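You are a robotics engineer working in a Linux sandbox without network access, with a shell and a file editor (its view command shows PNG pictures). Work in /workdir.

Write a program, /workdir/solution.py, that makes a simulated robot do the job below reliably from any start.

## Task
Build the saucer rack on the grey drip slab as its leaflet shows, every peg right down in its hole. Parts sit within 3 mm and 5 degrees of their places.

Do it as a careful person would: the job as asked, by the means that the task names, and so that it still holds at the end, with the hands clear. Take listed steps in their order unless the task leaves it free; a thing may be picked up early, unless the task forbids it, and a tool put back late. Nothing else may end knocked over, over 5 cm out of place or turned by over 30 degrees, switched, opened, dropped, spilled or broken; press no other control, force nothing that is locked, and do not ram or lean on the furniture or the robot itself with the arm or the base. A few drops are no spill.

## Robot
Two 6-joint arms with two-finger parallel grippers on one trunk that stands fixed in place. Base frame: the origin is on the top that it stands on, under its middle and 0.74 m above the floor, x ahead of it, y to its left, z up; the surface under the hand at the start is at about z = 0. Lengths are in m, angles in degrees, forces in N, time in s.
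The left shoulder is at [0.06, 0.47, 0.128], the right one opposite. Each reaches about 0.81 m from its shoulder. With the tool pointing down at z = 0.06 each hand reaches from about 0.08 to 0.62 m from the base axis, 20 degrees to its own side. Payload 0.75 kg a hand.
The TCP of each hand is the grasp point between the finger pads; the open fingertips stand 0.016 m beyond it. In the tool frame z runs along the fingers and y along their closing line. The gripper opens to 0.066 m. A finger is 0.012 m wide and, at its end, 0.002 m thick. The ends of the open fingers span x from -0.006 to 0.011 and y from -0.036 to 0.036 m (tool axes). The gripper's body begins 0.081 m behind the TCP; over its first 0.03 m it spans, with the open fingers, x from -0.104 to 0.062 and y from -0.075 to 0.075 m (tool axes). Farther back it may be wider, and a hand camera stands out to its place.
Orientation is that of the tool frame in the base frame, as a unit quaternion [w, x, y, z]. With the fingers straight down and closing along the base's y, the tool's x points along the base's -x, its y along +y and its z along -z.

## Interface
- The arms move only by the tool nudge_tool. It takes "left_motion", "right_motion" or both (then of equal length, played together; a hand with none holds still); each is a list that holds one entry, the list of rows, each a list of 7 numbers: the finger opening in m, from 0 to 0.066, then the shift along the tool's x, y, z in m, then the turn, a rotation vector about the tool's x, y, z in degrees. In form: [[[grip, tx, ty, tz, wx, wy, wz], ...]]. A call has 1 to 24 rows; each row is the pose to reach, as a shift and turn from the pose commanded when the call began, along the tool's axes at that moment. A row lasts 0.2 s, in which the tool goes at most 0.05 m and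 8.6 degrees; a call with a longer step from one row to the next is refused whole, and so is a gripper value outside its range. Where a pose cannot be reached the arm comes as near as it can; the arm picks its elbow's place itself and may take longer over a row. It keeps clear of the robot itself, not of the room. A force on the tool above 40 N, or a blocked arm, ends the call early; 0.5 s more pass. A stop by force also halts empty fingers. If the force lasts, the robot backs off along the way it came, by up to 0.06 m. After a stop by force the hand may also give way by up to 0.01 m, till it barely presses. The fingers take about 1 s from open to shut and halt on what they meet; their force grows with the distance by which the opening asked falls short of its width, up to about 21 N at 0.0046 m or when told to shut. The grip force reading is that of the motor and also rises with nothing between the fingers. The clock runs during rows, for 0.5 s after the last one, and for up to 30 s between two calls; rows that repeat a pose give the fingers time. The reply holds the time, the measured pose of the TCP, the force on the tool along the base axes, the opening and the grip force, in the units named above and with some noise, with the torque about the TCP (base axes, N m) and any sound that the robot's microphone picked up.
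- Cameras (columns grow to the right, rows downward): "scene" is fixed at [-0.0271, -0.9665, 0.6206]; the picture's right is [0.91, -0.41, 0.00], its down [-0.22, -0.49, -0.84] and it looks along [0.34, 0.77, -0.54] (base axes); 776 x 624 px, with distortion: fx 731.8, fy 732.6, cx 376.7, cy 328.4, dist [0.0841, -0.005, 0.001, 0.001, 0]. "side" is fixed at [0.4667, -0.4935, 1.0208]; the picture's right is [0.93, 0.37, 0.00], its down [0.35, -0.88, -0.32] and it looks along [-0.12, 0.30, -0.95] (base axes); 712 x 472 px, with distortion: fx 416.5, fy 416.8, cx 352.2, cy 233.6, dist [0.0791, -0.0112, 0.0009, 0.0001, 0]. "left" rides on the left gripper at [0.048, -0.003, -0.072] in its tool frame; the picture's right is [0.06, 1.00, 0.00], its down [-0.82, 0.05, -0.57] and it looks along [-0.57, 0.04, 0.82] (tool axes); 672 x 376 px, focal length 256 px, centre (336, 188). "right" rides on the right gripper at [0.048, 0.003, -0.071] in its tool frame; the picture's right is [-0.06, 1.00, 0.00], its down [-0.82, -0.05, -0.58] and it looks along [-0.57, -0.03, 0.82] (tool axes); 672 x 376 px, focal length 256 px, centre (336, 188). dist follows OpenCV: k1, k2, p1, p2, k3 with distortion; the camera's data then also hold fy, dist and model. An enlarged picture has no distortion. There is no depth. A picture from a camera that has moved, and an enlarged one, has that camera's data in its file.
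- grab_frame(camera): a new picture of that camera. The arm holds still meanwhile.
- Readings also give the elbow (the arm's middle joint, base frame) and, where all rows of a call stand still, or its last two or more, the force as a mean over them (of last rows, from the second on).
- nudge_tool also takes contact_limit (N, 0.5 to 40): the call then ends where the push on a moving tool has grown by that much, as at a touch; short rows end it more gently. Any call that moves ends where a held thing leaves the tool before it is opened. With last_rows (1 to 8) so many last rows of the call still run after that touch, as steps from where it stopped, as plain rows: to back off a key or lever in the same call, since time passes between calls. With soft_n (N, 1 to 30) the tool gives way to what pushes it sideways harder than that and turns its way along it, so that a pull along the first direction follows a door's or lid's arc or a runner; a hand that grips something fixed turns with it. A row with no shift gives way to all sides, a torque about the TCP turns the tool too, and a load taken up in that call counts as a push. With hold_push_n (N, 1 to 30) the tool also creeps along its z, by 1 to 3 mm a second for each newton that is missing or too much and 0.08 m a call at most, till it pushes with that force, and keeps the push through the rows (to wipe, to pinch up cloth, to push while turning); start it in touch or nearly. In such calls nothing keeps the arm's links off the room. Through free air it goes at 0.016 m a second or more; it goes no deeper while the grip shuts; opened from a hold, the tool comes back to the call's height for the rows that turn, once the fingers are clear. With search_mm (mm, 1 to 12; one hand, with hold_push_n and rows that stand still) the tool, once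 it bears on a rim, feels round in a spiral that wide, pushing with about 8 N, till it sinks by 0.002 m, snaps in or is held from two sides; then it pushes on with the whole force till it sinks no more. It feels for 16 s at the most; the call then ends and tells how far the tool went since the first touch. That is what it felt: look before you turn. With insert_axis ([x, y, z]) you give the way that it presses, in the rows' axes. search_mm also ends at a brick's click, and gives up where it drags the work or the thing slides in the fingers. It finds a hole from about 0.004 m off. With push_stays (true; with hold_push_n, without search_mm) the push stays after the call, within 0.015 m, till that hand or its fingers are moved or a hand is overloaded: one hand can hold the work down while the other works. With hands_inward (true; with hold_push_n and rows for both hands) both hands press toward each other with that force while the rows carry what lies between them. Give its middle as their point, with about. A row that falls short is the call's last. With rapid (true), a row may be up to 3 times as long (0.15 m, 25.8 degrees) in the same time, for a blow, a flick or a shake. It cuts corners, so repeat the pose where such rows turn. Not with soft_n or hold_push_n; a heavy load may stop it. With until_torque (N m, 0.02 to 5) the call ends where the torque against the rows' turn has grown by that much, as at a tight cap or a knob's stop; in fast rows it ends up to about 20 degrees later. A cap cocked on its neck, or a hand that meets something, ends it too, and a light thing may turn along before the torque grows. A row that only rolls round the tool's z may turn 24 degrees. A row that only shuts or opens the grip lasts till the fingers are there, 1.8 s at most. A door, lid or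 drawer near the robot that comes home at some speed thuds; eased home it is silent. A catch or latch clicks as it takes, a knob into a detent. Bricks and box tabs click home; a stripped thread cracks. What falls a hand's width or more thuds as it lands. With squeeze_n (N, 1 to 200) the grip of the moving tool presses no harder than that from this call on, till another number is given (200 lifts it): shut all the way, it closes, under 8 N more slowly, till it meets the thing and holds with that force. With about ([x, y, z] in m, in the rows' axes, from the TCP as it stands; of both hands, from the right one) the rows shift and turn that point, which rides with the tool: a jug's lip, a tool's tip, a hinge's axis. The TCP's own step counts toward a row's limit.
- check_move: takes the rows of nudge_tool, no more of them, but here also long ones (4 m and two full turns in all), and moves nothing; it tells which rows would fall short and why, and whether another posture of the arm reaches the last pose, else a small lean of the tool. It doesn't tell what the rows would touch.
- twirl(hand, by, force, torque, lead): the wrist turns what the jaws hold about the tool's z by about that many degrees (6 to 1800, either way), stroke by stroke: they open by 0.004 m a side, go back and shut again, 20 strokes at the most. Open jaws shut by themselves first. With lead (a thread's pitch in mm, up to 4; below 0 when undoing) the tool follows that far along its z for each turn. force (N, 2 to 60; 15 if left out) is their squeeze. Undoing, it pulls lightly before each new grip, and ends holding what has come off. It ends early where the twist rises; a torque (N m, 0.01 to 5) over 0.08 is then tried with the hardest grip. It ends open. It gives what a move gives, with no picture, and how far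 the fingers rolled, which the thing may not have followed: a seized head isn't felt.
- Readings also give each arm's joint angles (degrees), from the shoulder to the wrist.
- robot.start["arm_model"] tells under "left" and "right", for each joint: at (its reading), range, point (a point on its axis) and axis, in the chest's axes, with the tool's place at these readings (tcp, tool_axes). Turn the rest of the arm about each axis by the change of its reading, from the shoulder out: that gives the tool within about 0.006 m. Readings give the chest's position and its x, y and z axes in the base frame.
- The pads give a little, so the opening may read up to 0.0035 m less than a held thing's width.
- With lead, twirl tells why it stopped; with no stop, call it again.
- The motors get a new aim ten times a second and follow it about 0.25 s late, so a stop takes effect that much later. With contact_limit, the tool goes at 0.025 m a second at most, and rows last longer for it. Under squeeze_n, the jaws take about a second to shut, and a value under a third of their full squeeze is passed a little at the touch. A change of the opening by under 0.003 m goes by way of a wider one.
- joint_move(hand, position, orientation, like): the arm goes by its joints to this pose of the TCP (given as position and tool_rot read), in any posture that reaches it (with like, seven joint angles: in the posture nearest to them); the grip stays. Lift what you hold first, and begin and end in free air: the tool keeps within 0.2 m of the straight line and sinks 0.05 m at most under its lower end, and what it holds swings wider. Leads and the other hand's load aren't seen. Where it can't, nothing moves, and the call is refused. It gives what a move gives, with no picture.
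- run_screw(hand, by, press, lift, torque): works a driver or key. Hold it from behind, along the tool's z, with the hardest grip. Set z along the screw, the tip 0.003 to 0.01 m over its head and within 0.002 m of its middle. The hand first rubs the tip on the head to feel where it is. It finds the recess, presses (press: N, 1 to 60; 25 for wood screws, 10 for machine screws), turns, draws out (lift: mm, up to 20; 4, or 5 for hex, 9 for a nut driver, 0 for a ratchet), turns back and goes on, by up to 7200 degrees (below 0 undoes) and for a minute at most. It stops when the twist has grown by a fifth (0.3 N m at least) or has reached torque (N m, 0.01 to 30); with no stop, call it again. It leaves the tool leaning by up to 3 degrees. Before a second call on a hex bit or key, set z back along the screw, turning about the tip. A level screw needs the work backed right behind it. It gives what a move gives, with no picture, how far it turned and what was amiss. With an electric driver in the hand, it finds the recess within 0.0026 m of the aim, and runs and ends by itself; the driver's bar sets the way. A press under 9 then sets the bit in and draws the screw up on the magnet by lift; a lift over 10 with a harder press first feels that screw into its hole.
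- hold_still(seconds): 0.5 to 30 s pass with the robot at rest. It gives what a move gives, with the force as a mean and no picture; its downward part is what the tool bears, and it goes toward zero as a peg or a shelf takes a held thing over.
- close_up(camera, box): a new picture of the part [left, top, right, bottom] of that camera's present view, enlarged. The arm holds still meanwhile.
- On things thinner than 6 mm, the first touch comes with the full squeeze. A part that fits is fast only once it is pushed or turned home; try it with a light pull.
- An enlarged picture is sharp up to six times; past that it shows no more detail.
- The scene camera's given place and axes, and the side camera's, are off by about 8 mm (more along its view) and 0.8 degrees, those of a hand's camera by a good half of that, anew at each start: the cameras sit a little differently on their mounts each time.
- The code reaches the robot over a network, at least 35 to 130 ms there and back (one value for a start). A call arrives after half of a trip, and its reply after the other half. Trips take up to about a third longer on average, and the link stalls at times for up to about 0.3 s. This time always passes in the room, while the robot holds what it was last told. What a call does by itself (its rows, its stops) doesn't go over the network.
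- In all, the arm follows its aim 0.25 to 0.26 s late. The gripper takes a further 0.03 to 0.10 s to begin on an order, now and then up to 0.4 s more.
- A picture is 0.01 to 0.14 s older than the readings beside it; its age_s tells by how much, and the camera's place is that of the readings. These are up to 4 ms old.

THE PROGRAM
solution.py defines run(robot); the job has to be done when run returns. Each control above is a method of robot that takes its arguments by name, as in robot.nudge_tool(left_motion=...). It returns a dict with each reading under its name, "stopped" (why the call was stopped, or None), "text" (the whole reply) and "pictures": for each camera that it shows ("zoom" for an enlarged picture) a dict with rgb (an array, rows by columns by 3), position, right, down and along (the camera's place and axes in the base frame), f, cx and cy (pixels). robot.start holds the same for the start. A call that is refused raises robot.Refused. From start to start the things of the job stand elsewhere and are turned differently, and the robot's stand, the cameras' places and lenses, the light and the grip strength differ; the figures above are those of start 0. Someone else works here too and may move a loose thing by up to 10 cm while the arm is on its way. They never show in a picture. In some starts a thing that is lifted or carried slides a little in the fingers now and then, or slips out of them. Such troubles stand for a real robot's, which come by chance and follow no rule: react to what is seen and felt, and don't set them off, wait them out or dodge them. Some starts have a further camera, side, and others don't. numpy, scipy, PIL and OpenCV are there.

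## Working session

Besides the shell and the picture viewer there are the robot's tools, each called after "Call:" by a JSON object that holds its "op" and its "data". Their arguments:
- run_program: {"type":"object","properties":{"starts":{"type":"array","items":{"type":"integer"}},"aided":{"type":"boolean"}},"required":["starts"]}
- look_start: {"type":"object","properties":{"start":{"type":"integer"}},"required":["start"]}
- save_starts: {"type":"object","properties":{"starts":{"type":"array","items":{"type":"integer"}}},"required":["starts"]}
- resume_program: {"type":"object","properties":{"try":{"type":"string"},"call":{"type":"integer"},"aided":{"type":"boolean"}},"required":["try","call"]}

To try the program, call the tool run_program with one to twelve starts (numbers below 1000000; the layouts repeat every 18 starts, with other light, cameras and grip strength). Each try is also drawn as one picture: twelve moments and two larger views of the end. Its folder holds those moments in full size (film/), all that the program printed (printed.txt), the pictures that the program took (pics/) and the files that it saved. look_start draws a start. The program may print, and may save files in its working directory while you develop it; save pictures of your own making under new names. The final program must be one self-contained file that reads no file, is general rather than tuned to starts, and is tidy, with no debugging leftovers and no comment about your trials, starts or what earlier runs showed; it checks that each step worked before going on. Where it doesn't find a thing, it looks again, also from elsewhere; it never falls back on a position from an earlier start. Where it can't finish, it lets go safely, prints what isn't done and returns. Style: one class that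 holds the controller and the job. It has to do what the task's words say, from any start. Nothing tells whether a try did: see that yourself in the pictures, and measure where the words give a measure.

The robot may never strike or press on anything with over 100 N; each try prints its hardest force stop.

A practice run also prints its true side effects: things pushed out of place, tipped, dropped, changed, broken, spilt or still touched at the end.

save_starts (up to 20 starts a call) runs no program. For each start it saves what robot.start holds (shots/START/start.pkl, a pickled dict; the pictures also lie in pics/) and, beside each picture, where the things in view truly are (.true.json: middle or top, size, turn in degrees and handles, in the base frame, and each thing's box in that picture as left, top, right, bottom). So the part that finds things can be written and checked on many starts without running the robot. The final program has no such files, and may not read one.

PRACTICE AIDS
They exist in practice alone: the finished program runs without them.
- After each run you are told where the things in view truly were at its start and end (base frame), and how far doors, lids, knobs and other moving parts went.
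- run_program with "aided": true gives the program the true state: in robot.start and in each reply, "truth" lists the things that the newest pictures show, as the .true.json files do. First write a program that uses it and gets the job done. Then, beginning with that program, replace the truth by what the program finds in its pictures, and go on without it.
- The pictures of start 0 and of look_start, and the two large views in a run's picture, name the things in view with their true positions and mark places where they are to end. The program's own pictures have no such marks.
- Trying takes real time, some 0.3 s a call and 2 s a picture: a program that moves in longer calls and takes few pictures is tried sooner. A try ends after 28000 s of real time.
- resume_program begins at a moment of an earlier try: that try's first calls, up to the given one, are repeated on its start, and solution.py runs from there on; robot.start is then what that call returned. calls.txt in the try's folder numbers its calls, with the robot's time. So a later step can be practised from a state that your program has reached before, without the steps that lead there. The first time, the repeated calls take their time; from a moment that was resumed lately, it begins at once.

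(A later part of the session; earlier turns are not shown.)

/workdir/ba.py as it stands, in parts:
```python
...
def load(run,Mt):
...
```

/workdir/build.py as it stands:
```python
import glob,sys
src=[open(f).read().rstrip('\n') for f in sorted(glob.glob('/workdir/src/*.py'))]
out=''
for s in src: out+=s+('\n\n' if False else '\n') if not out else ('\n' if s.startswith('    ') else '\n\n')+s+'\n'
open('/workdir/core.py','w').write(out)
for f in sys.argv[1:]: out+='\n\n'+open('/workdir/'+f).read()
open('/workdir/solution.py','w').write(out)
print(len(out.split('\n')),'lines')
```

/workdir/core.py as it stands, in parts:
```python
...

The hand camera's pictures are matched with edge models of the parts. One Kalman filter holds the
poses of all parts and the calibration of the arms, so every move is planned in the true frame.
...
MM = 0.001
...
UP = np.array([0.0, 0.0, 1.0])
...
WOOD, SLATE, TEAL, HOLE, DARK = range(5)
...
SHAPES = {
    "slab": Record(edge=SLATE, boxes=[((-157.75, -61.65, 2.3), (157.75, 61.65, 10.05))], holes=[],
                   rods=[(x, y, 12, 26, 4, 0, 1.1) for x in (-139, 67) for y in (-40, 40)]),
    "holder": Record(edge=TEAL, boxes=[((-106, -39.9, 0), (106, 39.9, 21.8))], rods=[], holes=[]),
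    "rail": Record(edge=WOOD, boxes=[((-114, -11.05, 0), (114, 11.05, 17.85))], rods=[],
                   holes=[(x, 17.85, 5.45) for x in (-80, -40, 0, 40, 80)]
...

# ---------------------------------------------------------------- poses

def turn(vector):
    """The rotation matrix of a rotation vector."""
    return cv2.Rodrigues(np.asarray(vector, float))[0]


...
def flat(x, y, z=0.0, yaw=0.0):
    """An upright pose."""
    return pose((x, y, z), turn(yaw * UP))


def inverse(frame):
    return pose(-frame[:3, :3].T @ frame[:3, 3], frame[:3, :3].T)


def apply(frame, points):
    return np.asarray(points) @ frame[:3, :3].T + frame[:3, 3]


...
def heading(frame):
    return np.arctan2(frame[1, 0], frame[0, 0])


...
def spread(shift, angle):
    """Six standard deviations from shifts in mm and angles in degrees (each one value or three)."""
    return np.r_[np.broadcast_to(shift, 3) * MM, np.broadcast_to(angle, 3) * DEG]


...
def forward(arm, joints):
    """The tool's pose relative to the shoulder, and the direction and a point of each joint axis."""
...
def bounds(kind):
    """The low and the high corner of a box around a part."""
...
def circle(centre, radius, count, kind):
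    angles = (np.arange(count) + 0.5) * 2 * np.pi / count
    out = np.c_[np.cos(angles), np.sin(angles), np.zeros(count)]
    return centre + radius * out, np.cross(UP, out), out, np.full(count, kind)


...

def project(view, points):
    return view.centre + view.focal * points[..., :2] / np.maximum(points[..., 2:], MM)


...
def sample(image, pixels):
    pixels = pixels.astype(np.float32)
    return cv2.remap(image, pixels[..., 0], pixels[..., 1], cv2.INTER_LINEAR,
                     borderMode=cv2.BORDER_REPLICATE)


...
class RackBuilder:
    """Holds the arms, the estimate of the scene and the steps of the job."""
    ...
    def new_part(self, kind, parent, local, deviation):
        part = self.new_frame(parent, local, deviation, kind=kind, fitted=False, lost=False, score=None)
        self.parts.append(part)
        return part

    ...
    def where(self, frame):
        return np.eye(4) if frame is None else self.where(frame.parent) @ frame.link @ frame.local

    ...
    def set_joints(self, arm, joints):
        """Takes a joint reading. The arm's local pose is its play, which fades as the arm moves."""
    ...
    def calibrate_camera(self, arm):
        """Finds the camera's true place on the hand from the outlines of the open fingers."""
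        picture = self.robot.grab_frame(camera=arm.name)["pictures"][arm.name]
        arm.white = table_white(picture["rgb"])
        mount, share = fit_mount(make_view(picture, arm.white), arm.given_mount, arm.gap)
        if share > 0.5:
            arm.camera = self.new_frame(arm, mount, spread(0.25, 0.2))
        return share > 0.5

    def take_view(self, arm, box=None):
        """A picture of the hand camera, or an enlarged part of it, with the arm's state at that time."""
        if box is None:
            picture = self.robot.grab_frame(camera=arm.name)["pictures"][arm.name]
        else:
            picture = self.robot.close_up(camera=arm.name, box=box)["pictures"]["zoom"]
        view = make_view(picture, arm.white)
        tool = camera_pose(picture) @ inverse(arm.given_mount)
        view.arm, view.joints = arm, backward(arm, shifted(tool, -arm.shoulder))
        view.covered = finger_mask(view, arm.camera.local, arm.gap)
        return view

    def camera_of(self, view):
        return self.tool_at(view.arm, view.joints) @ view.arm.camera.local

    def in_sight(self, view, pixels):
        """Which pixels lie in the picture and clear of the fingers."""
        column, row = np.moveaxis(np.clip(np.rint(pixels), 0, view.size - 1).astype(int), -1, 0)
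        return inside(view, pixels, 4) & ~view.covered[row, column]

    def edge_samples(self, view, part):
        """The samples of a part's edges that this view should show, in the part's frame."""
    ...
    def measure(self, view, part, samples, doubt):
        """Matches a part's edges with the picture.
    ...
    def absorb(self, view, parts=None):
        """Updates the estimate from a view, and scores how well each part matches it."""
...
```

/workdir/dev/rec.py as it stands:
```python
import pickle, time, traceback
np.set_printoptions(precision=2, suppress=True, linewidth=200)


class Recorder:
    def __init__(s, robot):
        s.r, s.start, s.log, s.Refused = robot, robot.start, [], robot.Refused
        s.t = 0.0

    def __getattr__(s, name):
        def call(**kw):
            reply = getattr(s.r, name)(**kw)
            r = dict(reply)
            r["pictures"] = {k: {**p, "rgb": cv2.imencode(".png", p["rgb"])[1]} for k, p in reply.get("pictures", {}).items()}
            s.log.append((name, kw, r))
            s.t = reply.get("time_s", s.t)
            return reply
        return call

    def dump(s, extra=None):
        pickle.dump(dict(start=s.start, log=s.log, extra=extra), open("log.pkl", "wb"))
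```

```bash
cd /workdir && cat > dev/ana2.py <<'E'
import sys; sys.path.insert(0,'/workdir')
import pickle, numpy as np, cv2
DEG=np.pi/180
im=np.full((1200,1500,3),255,np.uint8)
for c,f in enumerate(sys.argv[1:]):
    o=pickle.load(open(f+'/log.pkl','rb'))['extra']
    aim=np.array([x[2] for x in o])/DEG; q=np.array([x[3] for x in o])/DEG; qr=np.array([x[4] for x in o])
    for j in range(6):
        y0=100+200*j; cv2.line(im,(750*c,y0),(750*c+740,y0),(200,200,200),1)
        for d in (-.5,.5): cv2.line(im,(750*c,int(y0-100*d)),(750*c+740,int(y0-100*d)),(230,230,230),1)
        for src,col in ((q,(200,150,150)),(qr,(0,0,200))):
            e=aim[:,j]-src[:,j]; e=e-np.median(aim[:68,j]-qr[:68,j])*0
            pts=np.c_[750*c+10+np.arange(len(e))*6,y0-100*e].astype(np.int32)
            cv2.polylines(im,[pts],False,col,1)
            for p in pts: cv2.circle(im,tuple(int(v) for v in p),2,col,-1)
    for k in range(1,len(o)):
        if o[k][0]!=o[k-1][0]: cv2.line(im,(750*c+7+6*k,0),(750*c+7+6*k,1200),(0,160,0),1)
cv2.imwrite('/workdir/pics/t.png',im)
E
python3 dev/ana2.py runs/006_start5 runs/006_start7
```

```text
(no output)
```

View /workdir/pics/t.png

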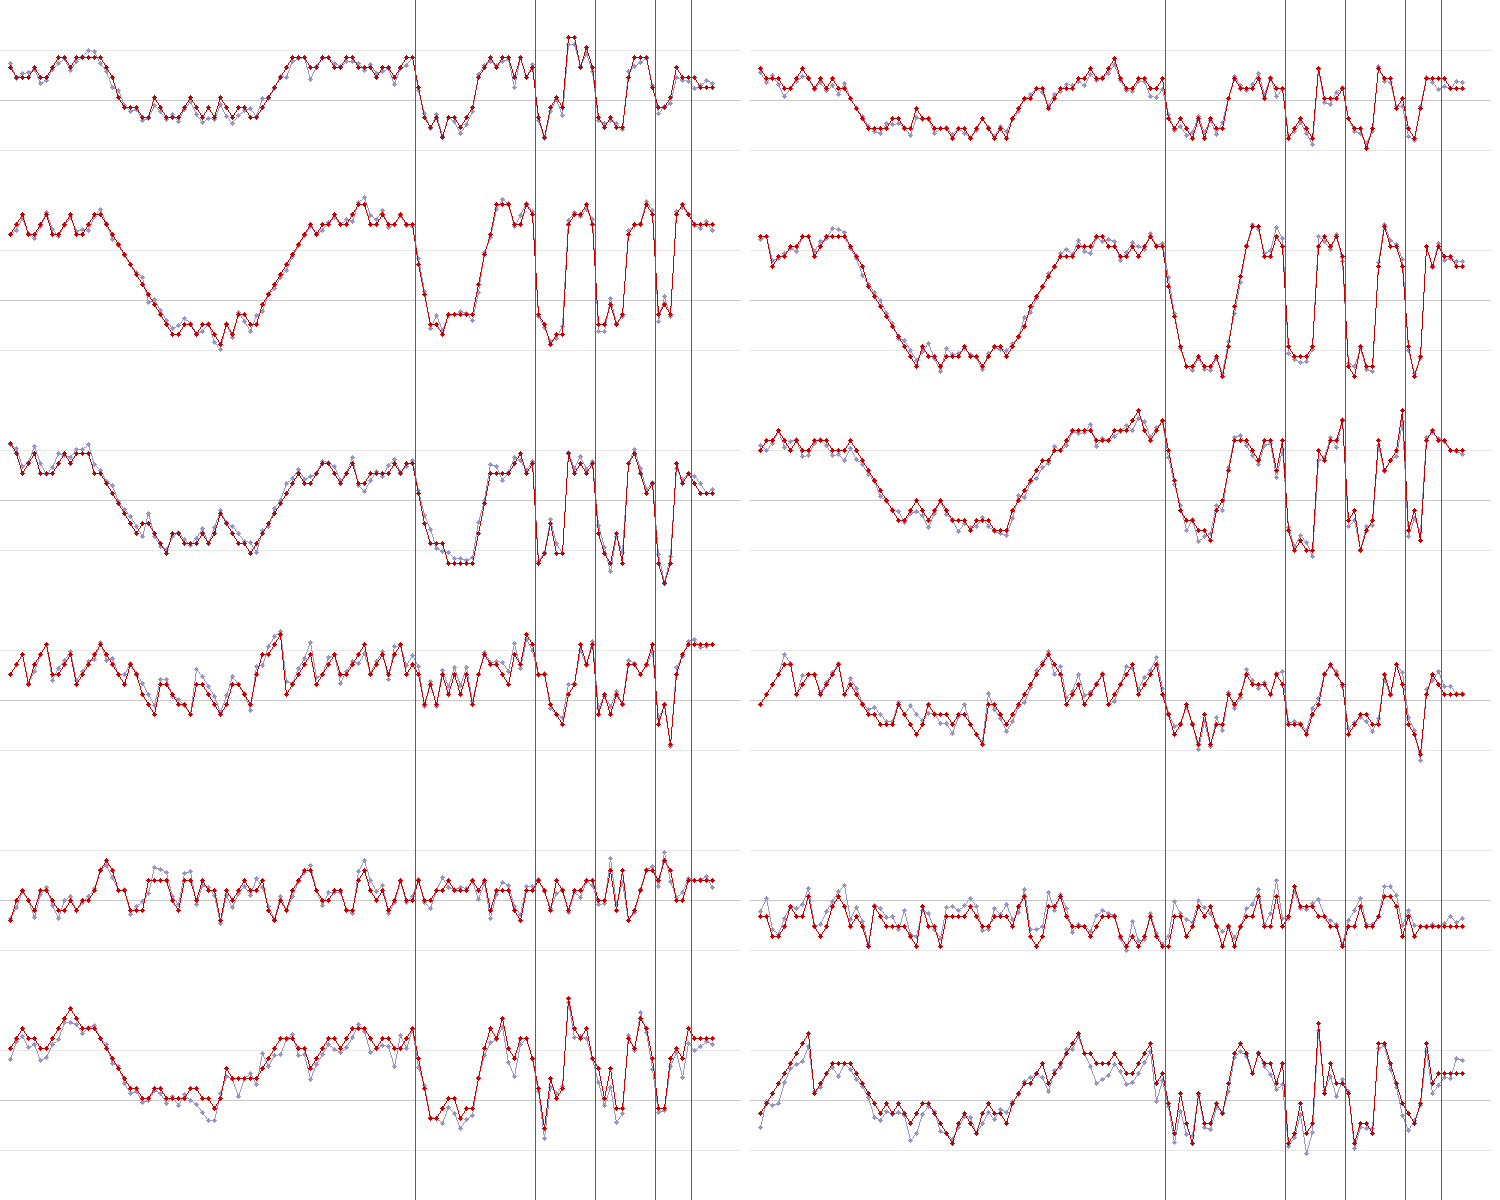

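```bash
cd /workdir && cat > dev/ana3.py <<'E'
import sys; sys.path.insert(0,'/workdir')
import pickle, numpy as np
from core import *
np.set_printoptions(precision=2,suppress=True,linewidth=220)
for f in sys.argv[1:]:
    L=pickle.load(open(f+'/log.pkl','rb')); o=L['extra']; b=RackBuilder(Record(start=L['start'])); a=b.right
    E=np.array([np.r_[(forward(a,x[2])[0][:3,3]+a.shoulder-x[5])*1e3,x[2]/DEG-x[4]] for x in o])
    R=np.vstack([E[s]-E[s].mean(0) for s in (slice(3,16),slice(29,42),slice(55,68))])
    print('sd',R.std(0)); print(np.corrcoef(R.T))
    for k in range(16,68): print(k,E[k],o[k][4],o[k][6]) if f.endswith('5') else None
E
python3 dev/ana3.py runs/006_start5 runs/006_start7
```

```text
sd [0.53 0.34 0.38 0.07 0.08 0.09 0.12 0.11 0.1 ]
[[ 1.   -0.13  0.57 -0.49 -0.36 -0.24 -0.4  -0.24 -0.33]
 [-0.13  1.    0.14  0.28  0.21 -0.39  0.3  -0.08  0.27]
 [ 0.57  0.14  1.   -0.24 -0.56 -0.26 -0.38 -0.17 -0.46]
 [-0.49  0.28 -0.24  1.   -0.05  0.34 -0.34 -0.22  0.36]
 [-0.36  0.21 -0.56 -0.05  1.   -0.54  0.64  0.71  0.3 ]
 [-0.24 -0.39 -0.26  0.34 -0.54  1.   -0.36 -0.64  0.13]
 [-0.4   0.3  -0.38 -0.34  0.64 -0.36  1.    0.5   0.02]
 [-0.24 -0.08 -0.17 -0.22  0.71 -0.64  0.5   1.   -0.12]
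 [-0.33  0.27 -0.46  0.36  0.3   0.13  0.02 -0.12  1.  ]]
16 [-3.81  0.08 -5.43  0.32  0.75  0.16  0.46  0.39  0.52] [ 52.5   1.9 107.3   0.7  73.   24.1] [1.0, 0.2, 1.7]
17 [-2.65  0.07 -4.25  0.22  0.65  0.06  0.36  0.29  0.42] [ 52.5   1.9 107.3   0.7  73.2  24.1] [0.6, 0.7, 0.3]
18 [-1.29  0.65 -3.16  0.02  0.55 -0.04  0.26  0.09  0.32] [ 52.6   1.9 107.3   0.7  73.5  24.1] [-0.1, -0.9, -0.3]
19 [-0.34  0.43 -2.17 -0.08  0.45 -0.14  0.16  0.09  0.22] [ 52.6   1.9 107.3   0.7  73.6  24.1] [-0.3, -0.9, -0.7]
20 [ 0.41  1.41 -1.38 -0.08  0.35 -0.24  0.36 -0.11  0.12] [ 52.5   1.9 107.3   0.4  73.9  24.1] [-0.2, -1.5, -0.1]
21 [ 0.75  1.48 -0.39 -0.08  0.25 -0.34  0.26 -0.11  0.12] [ 52.4   1.9 107.3   0.4  74.   24. ] [-0.2, -0.7, -1.1]
22 [ 1.7   1.14  0.4  -0.18  0.15 -0.24  0.06 -0.11  0.02] [ 52.4   1.9 107.1   0.5  74.1  24. ] [-1.8, -1.5, -1.8]
23 [ 1.04 -0.2   0.79 -0.18  0.05 -0.24 -0.04  0.19  0.02] [ 52.3   1.9 107.    0.5  73.9  23.9] [0.3, 1.8, -1.8]
24 [ 0.88  0.26  1.79  0.02 -0.05 -0.34 -0.14  0.19  0.12] [ 52.    1.9 107.    0.5  74.   23.7] [-0.6, 1.1, -0.4]
25 [ 0.81  1.01  2.88 -0.08 -0.15 -0.44  0.16  0.19  0.12] [ 52.    1.9 107.    0.1  74.1  23.6] [0.1, 0.7, -0.8]
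26 [ 1.35  0.95  3.68 -0.18 -0.25 -0.54  0.16  0.19  0.02] [ 52.    1.9 107.    0.   74.2  23.6] [0.4, 0.5, -1.4]
27 [ 1.68  0.89  3.48 -0.18 -0.35 -0.34  0.06 -0.01  0.02] [ 51.9   1.9 106.7   0.   74.5  23.5] [-0.7, -0.1, -2.2]
28 [ 2.1   0.63  3.08 -0.18 -0.35 -0.34 -0.04 -0.11  0.02] [ 51.8   1.8 106.6   0.   74.7  23.4] [0.5, 0.3, -2.3]
29 [ 1.23  0.35  3.08 -0.08 -0.25 -0.44 -0.04  0.19  0.02] [ 51.6   1.6 106.6  -0.1  74.5  23.3] [-0.5, 0.8, -1.2]
30 [ 1.25  0.68  3.68  0.02 -0.25 -0.44 -0.14  0.19  0.12] [ 51.4   1.5 106.5  -0.1  74.6  23.1] [-1.3, -0.7, -2.1]
31 [ 1.17  1.7   3.89 -0.08 -0.35 -0.44  0.16 -0.01  0.12] [ 51.4   1.5 106.4  -0.5  74.9  23. ] [0.3, -0.3, -1.7]
32 [ 0.98  0.31  3.29 -0.18 -0.25 -0.34  0.16  0.19  0.02] [ 51.4   1.3 106.2  -0.6  74.8  23. ] [0.2, 1.2, -1.8]
33 [ 1.6   0.92  3.6  -0.08 -0.25 -0.44  0.06  0.09  0.02] [ 51.2   1.2 106.2  -0.6  75.   22.9] [-0.8, 0.7, -2.2]
34 [ 1.51  0.23  3.91 -0.18 -0.35 -0.34 -0.04  0.09 -0.08] [ 51.2   1.2 106.   -0.6  75.1  22.9] [-0.3, -0.7, -3.0]
35 [ 1.31  0.53  3.52  0.02 -0.45 -0.14 -0.14 -0.21  0.02] [ 50.9   1.2 105.7  -0.6  75.5  22.7] [0.2, -0.5, -3.0]
36 [ 1.22  0.12  2.53 -0.08 -0.25 -0.24 -0.04  0.09  0.32] [ 50.9   0.9 105.7  -0.8  75.3  22.3] [0.0, 0.0, -1.5]
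37 [ 1.42  0.71  3.54 -0.18 -0.35 -0.34  0.16 -0.01  0.22] [ 50.9   0.9 105.7  -1.1  75.5  22.3] [-0.5, -0.3, -2.4]
38 [ 1.21  0.8   2.45 -0.08 -0.15 -0.44  0.16  0.09  0.22] [ 50.7   0.6 105.7  -1.2  75.5  22.2] [1.1, 0.9, -1.4]
39 [ 1.31  0.88  3.37 -0.08 -0.15 -0.44  0.06  0.19  0.22] [ 50.6   0.5 105.6  -1.2  75.5  22.1] [0.5, 0.9, -1.9]
40 [ 1.8   0.85  3.98 -0.18 -0.25 -0.54 -0.04  0.09  0.22] [ 50.6   0.5 105.6  -1.2  75.7  22. ] [-1.1, 0.3, -1.7]
41 [ 0.99  1.42  3.5  -0.18 -0.25 -0.44  0.26  0.09  0.22] [ 50.5   0.4 105.4  -1.6  75.8  21.9] [-0.7, 0.2, -1.6]
42 [-0.3   1.55  2.18 -0.08 -0.05 -0.34  0.46  0.19  0.32] [ 50.5   0.3 105.4  -1.7  75.6  21.9] [0.6, 0.1, -0.9]
43 [-0.49  2.38  0.87  0.02  0.05 -0.24  0.46 -0.11  0.42] [ 50.5   0.3 105.4  -1.6  75.8  21.9] [-1.1, -1.2, -1.8]
44 [-1.49  2.7  -0.35  0.12  0.15 -0.14  0.56 -0.21  0.52] [ 50.5   0.3 105.4  -1.6  75.8  21.9] [0.6, 0.3, -0.9]
45 [-2.88  2.31 -1.36  0.22  0.25 -0.04  0.66 -0.01  0.62] [ 50.5   0.3 105.4  -1.6  75.5  21.9] [-0.1, 0.0, 0.0]
46 [-1.78  1.02 -2.57  0.32  0.35  0.06  0.06 -0.11  0.62] [ 50.5   0.3 105.4  -0.9  75.5  22. ] [0.4, 0.3, 0.0]
47 [-2.89  1.03 -3.68  0.42  0.45  0.16  0.16  0.09  0.62] [ 50.5   0.3 105.4  -0.9  75.2  22.1] [0.2, 0.2, 1.3]
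48 [-3.99  0.73 -4.79  0.42  0.55  0.26  0.26  0.19  0.52] [ 50.6   0.3 105.4  -0.9  75.   22.3] [1.0, 1.0, 0.4]
49 [-4.2   1.12 -4.9   0.42  0.65  0.16  0.36  0.29  0.52] [ 50.7   0.3 105.6  -0.9  74.8  22.4] [1.8, 0.6, 0.3]
50 [-3.82  0.31 -5.61  0.32  0.75  0.16  0.46  0.29  0.32] [ 50.9   0.3 105.7  -0.9  74.7  22.7] [1.3, 0.8, 1.7]
51 [-3.13  0.6  -5.31  0.32  0.65  0.26  0.16  0.09  0.42] [ 51.    0.5 105.7  -0.5  74.8  22.7] [-0.4, -0.8, 0.4]
52 [-3.65  0.88 -6.12  0.42  0.75  0.36  0.26 -0.01  0.52] [ 51.    0.5 105.7  -0.5  74.8  22.7] [0.8, -0.8, 1.5]
53 [-4.37  0.95 -6.52  0.42  0.75  0.36  0.36 -0.01  0.62] [ 51.1   0.6 105.8  -0.5  74.7  22.7] [0.9, 0.7, 1.5]
54 [-4.    0.93 -6.62  0.32  0.85  0.26  0.46  0.09  0.62] [ 51.3   0.6 106.   -0.5  74.5  22.8] [0.9, 1.1, 0.9]
55 [-2.72  0.69 -5.52  0.32  0.75  0.16  0.26  0.09  0.52] [ 51.4   0.8 106.2  -0.2  74.4  23. ] [0.3, -0.7, 0.8]
56 [-3.15  1.35 -6.12  0.42  0.75  0.26  0.26 -0.11  0.62] [ 51.4   0.9 106.2  -0.1  74.5  23. ] [0.0, -0.2, 1.5]
57 [-3.79  1.01 -6.82  0.42  0.85  0.36  0.36 -0.11  0.72] [ 51.5   0.9 106.2  -0.1  74.4  23. ] [0.2, -0.1, 1.3]
58 [-3.72  0.86 -6.51  0.32  0.95  0.16  0.46  0.19  0.72] [ 51.7   0.9 106.5  -0.1  74.   23.1] [0.7, 0.7, 2.3]
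59 [-3.66  0.7  -6.51  0.32  0.95  0.16  0.56  0.29  0.72] [ 51.8   1.  106.6  -0.1  73.8  23.2] [0.9, 0.4, 1.9]
60 [-3.4   0.54 -6.    0.32  0.75  0.26  0.26  0.09  0.62] [ 51.9   1.3 106.6   0.3  73.9  23.4] [0.6, -0.7, 0.8]
61 [-3.35  0.38 -6.19  0.22  0.75  0.26  0.36 -0.01  0.52] [ 52.1   1.4 106.7   0.3  73.9  23.6] [0.3, 0.0, 1.4]
62 [-3.69  0.71 -6.48  0.32  0.85  0.26  0.46  0.09  0.62] [ 52.1   1.4 106.8   0.3  73.7  23.6] [2.2, 0.6, 0.5]
63 [-2.84  0.53 -5.97  0.32  0.75  0.26  0.26 -0.11  0.62] [ 52.2   1.6 106.9   0.6  73.8  23.7] [-0.7, -0.9, 1.6]
64 [-3.39  0.05 -6.46  0.22  0.75  0.36  0.46 -0.01  0.52] [ 52.4   1.7 106.9   0.5  73.6  23.9] [0.6, -0.2, 1.7]
65 [-4.25  0.57 -6.35  0.32  0.85  0.26  0.56  0.19  0.52] [ 52.4   1.7 107.1   0.5  73.3  24. ] [1.0, 0.8, 2.4]
66 [-3.61  0.58 -6.03  0.42  0.75  0.36  0.26 -0.01  0.62] [ 52.4   1.9 107.1   0.9  73.4  24. ] [-0.5, -0.5, 0.8]
67 [-4.57  0.68 -6.21  0.42  0.75  0.36  0.36 -0.01  0.72] [ 52.5   2.  107.2   0.9  73.3  24. ] [0.3, 0.7, 1.8]
sd [0.31 0.38 0.35 0.07 0.07 0.08 0.11 0.11 0.12]
[[ 1.   -0.35  0.27 -0.48 -0.24  0.05 -0.33 -0.35 -0.45]
 [-0.35  1.    0.38  0.37 -0.05 -0.16  0.3  -0.11  0.31]
 [ 0.27  0.38  1.   -0.01 -0.32 -0.31 -0.12  0.01  0.05]
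 [-0.48  0.37 -0.01  1.   -0.01  0.06 -0.48  0.07  0.36]
 [-0.24 -0.05 -0.32 -0.01  1.   -0.63  0.12  0.66  0.45]
 [ 0.05 -0.16 -0.31  0.06 -0.63  1.   -0.04 -0.76 -0.36]
 [-0.33  0.3  -0.12 -0.48  0.12 -0.04  1.    0.06 -0.04]
 [-0.35 -0.11  0.01  0.07  0.66 -0.76  0.06  1.    0.43]
 [-0.45  0.31  0.05  0.36  0.45 -0.36 -0.04  0.43  1.  ]]
```

```bash
cd /workdir
python3 - <<'E'
s=open('/workdir/src/a_base.py').read()
s=s.replace('''def project(view, points):''','''def colour_mask(view, colour):
    """Where a view shows wood, the slab's grey or the holder's teal."""
    warm, green, light = np.moveaxis(view.channels, 2, 0)
    if colour == WOOD:
        return (warm > 0.25 * light) & (light > 0.05)
    if colour == SLATE:
        return (warm < -0.07 * light) & (warm > -0.35 * light) & (light > 0.33) & (green < 0.06)
    return (green > 0.12 * light) & (warm < 0.1 * light) & (-warm < 1.4 * green)


def project(view, points):''')
s+='''

# ---------------------------------------------------------------- maps of the table

def beyond_footprint(kind, points):
    """How far points, given in a part's frame, lie outside the area that it stands on."""
    half = bounds(kind)[1][:2]
    if SHAPES[kind].boxes:
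        return (np.abs(points[..., :2]) - half).max(-1)
    return np.linalg.norm(points[..., :2], axis=-1) - half[0]


def best_footprint(share, kind):
    """The place on a map that a part's footprint fits best, and the contrast with its surroundings."""
    size = int(np.linalg.norm(bounds(kind)[1][:2]) / CELL) + 6
    offsets = np.moveaxis(np.mgrid[-size:size + 1, -size:size + 1], 0, -1) * CELL
    best = (-np.inf, None)
    for yaw in np.arange(0, np.pi, 2.5 * DEG) if SHAPES[kind].boxes else [0.0]:
        beyond = beyond_footprint(kind, offsets @ turn(yaw * UP)[:2, :2])
        inner, ring = beyond < 0, (beyond > 3 * MM) & (beyond < 10 * MM)
        kernel = np.float32(inner / inner.sum() - 0.7 * ring / ring.sum())
        scores = cv2.filter2D(np.float32(share), -1, kernel, borderType=cv2.BORDER_CONSTANT)
        if scores.max() > best[0]:
            best = scores.max(), flat(*CELLS[np.unravel_index(scores.argmax(), scores.shape)][:2], 0, yaw)
    return best
'''
s=s.replace('''

# ---------------------------------------------------------------- poses
''','''
# The part of the table that is searched, as a grid of points.
CELL = 2 * MM
CELLS = np.moveaxis(np.mgrid[0:0.72:CELL, -0.7:0.3:CELL, 0:1], 0, -1)[:, :, 0]


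# ---------------------------------------------------------------- poses
''')
open('/workdir/src/a_base.py','w').write(s)
E
cat > src/d_find.py <<'E'
    # ------------------------------------------------------------ finding the parts

    def colour_share(self, views, points, colour):
        """For each point, the share of the views with it in sight that show this colour there."""
        shown, seen = np.zeros(points.shape[:-1]), np.zeros(points.shape[:-1])
        for view in views:
            camera = self.camera_of(view)
            local, rays = apply(inverse(camera), points), points - camera[:3, 3]
            pixels = project(view, local)
            steep = -rays[..., 2] / np.linalg.norm(rays, axis=-1)
            weight = (self.in_sight(view, pixels) & (local[..., 2] > 0.03)) * np.clip(4 * steep - 2, 0, 1)
            shown += weight * sample(np.float32(colour_mask(view, colour)), pixels)
            seen += weight
        return shown / np.maximum(seen, 0.05)
E
python3 build.py && cat > dev/off.py <<'E'
import sys; sys.path.insert(0,'/workdir')
import pickle, numpy as np, cv2, time, json, glob
from core import *
np.set_printoptions(precision=2,suppress=True,linewidth=220)
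def load(run):
    L=pickle.load(open(f'/workdir/runs/{run}/log.pkl','rb'))
    for n,kw,r in L['log']:
        for p in r.get('pictures',{}).values(): p['rgb']=cv2.imdecode(p['rgb'],1)
    return L
class Feed:
    """hands out recorded pictures"""
    def __init__(s,L): s.start=L['start']; s.pics=[r for n,kw,r in L['log'] if n in('grab_frame','close_up')]; s.k=0
    def grab_frame(s,**kw): s.k+=1; return s.pics[s.k-1]
    close_up=grab_frame
def truth(n):
    d={}
    for f in glob.glob(f'/workdir/shots/{n%18}/pics/*.true.json'):
        for t in json.load(open(f))['things']: d[t['name'],tuple(t['centre'])]=t
    return list(d.values())
def overlay(b,view,rgb,scale=2):
    im=cv2.resize(rgb[...,::-1],None,fx=scale,fy=scale,interpolation=cv2.INTER_CUBIC)
    im=np.clip(im*(200/np.percentile(im,90)),0,255).astype(np.uint8)
    for p in b.parts:
        if p.lost: continue
        s=b.edge_samples(view,p)
        if not len(s[0]): continue
        px=project(view,apply(inverse(b.where(view.arm.camera))@b.where(p),s[0]))
        m=b.measure(view,p,s,np.zeros((6,6)))[2]
        for q,ok in zip(px,m): cv2.circle(im,tuple(int(round(v)) for v in (q+0.5)*scale-0.5),1,(0,255,0) if ok else (0,0,255),-1)
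    return im
E
cat > dev/det1.py <<'E'
from off import *
L=load(sys.argv[1]); F=Feed(L); b=RackBuilder(F); a=b.right
a.gap=0.066; print(b.calibrate_camera(a))
views=[b.take_view(a) for k in range(11)]
t=time.time()
sh=b.colour_share(views[:1],CELLS+10*MM*UP,SLATE); sc,T=best_footprint(sh,'slab'); print(sc,T[:3,3]*1e3,heading(T)/DEG,time.time()-t)
if T[1,0]>0: T=T@flat(0,0,0,np.pi)
slab=b.new_part('slab',None,T,spread((40,40,0.05),(0.02,0.02,8)))
for v in views:
    t=time.time(); b.set_joints(a,v.joints); b.absorb(v); W=b.where(slab)
    print(slab.score,W[:3,3]*1e3,round(heading(W)/DEG,2),a.offsets/DEG,np.sqrt(np.diag(b.covariance)[a.offset_slot])/DEG,round(time.time()-t,2))
    cv2.imwrite(f'/workdir/pics/v{[id(x) for x in views].index(id(v))}.png',overlay(b,v,F.pics[1+[id(x) for x in views].index(id(v))]['pictures']['right']['rgb'],1))
ims=[b.colour_share(views,CELLS+h*MM*UP,c) for h,c in ((10,SLATE),(10,WOOD),(20,TEAL),(45,WOOD))]
cv2.imwrite('/workdir/pics/t.png',cv2.resize(np.vstack([np.hstack(ims[:2]),np.hstack(ims[2:])])*255,None,fx=1.5,fy=1.5))
vs=[cv2.imread(f'/workdir/pics/v{k}.png') for k in range(11)]; vs.append(vs[0]*0)
cv2.imwrite('/workdir/pics/t2.png',np.vstack([np.hstack(vs[3*k:3*k+3]) for k in range(4)]))
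E
cd dev && OMP_NUM_THREADS=1 python3 det1.py 005_start11
```

```text
781 lines
True
0.9593647 [ 292. -228.    0.] 90.0 0.7192721366882324
0.9006211180124224 [ 292.29 -196.19    0.  ] -89.78 [-0.19  0.18  0.24  1.97 -2.95  0.35] [1.44 0.87 0.95 0.74 0.56 3.58] 0.03
0.8839285714285714 [ 285.44 -197.33    0.  ] -89.69 [ 0.02 -0.22  0.89  2.51 -2.74  0.6 ] [1.43 0.76 0.74 0.34 0.46 0.53] 0.02
None [ 285.44 -197.33    0.  ] -89.69 [ 0.02 -0.22  0.89  2.51 -2.74  0.6 ] [1.43 0.76 0.74 0.34 0.46 0.53] 0.01
0.972972972972973 [ 285.57 -196.41    0.  ] -89.45 [ 0.16 -0.1   0.78  2.27 -2.74  0.54] [1.42 0.74 0.69 0.23 0.42 0.48] 0.02
0.9115646258503401 [ 287.35 -194.78   -0.  ] -89.31 [ 0.15  0.32  0.45  2.18 -2.74  0.34] [1.42 0.56 0.5  0.21 0.39 0.3 ] 0.02
None [ 287.35 -194.78   -0.  ] -89.31 [ 0.15  0.32  0.45  2.18 -2.74  0.34] [1.42 0.56 0.5  0.21 0.39 0.3 ] 0.01
None [ 287.35 -194.78   -0.  ] -89.31 [ 0.15  0.32  0.45  2.18 -2.74  0.34] [1.42 0.56 0.5  0.21 0.39 0.3 ] 0.01
None [ 287.35 -194.78   -0.  ] -89.31 [ 0.15  0.32  0.45  2.18 -2.74  0.34] [1.42 0.56 0.5  0.21 0.39 0.3 ] 0.01
1.0 [ 287.28 -195.9    -0.  ] -89.62 [-0.06  0.21  0.65  2.29 -2.82  0.47] [1.4  0.55 0.47 0.17 0.38 0.27] 0.02
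0.9655172413793104 [ 289.22 -195.77   -0.  ] -89.78 [-0.34  0.62  0.47  2.41 -2.84  0.31] [1.39 0.26 0.42 0.11 0.35 0.25] 0.02
0.9743589743589743 [ 289.77 -195.97    0.  ] -89.82 [-0.39  0.64  0.4   2.4  -2.8   0.28] [1.38 0.24 0.37 0.1  0.3  0.23] 0.02[ WARN:0@2.390] global loadsave.cpp:1063 imwrite_ Unsupported depth image for selected encoder is fallbacked to CV_8U.
```

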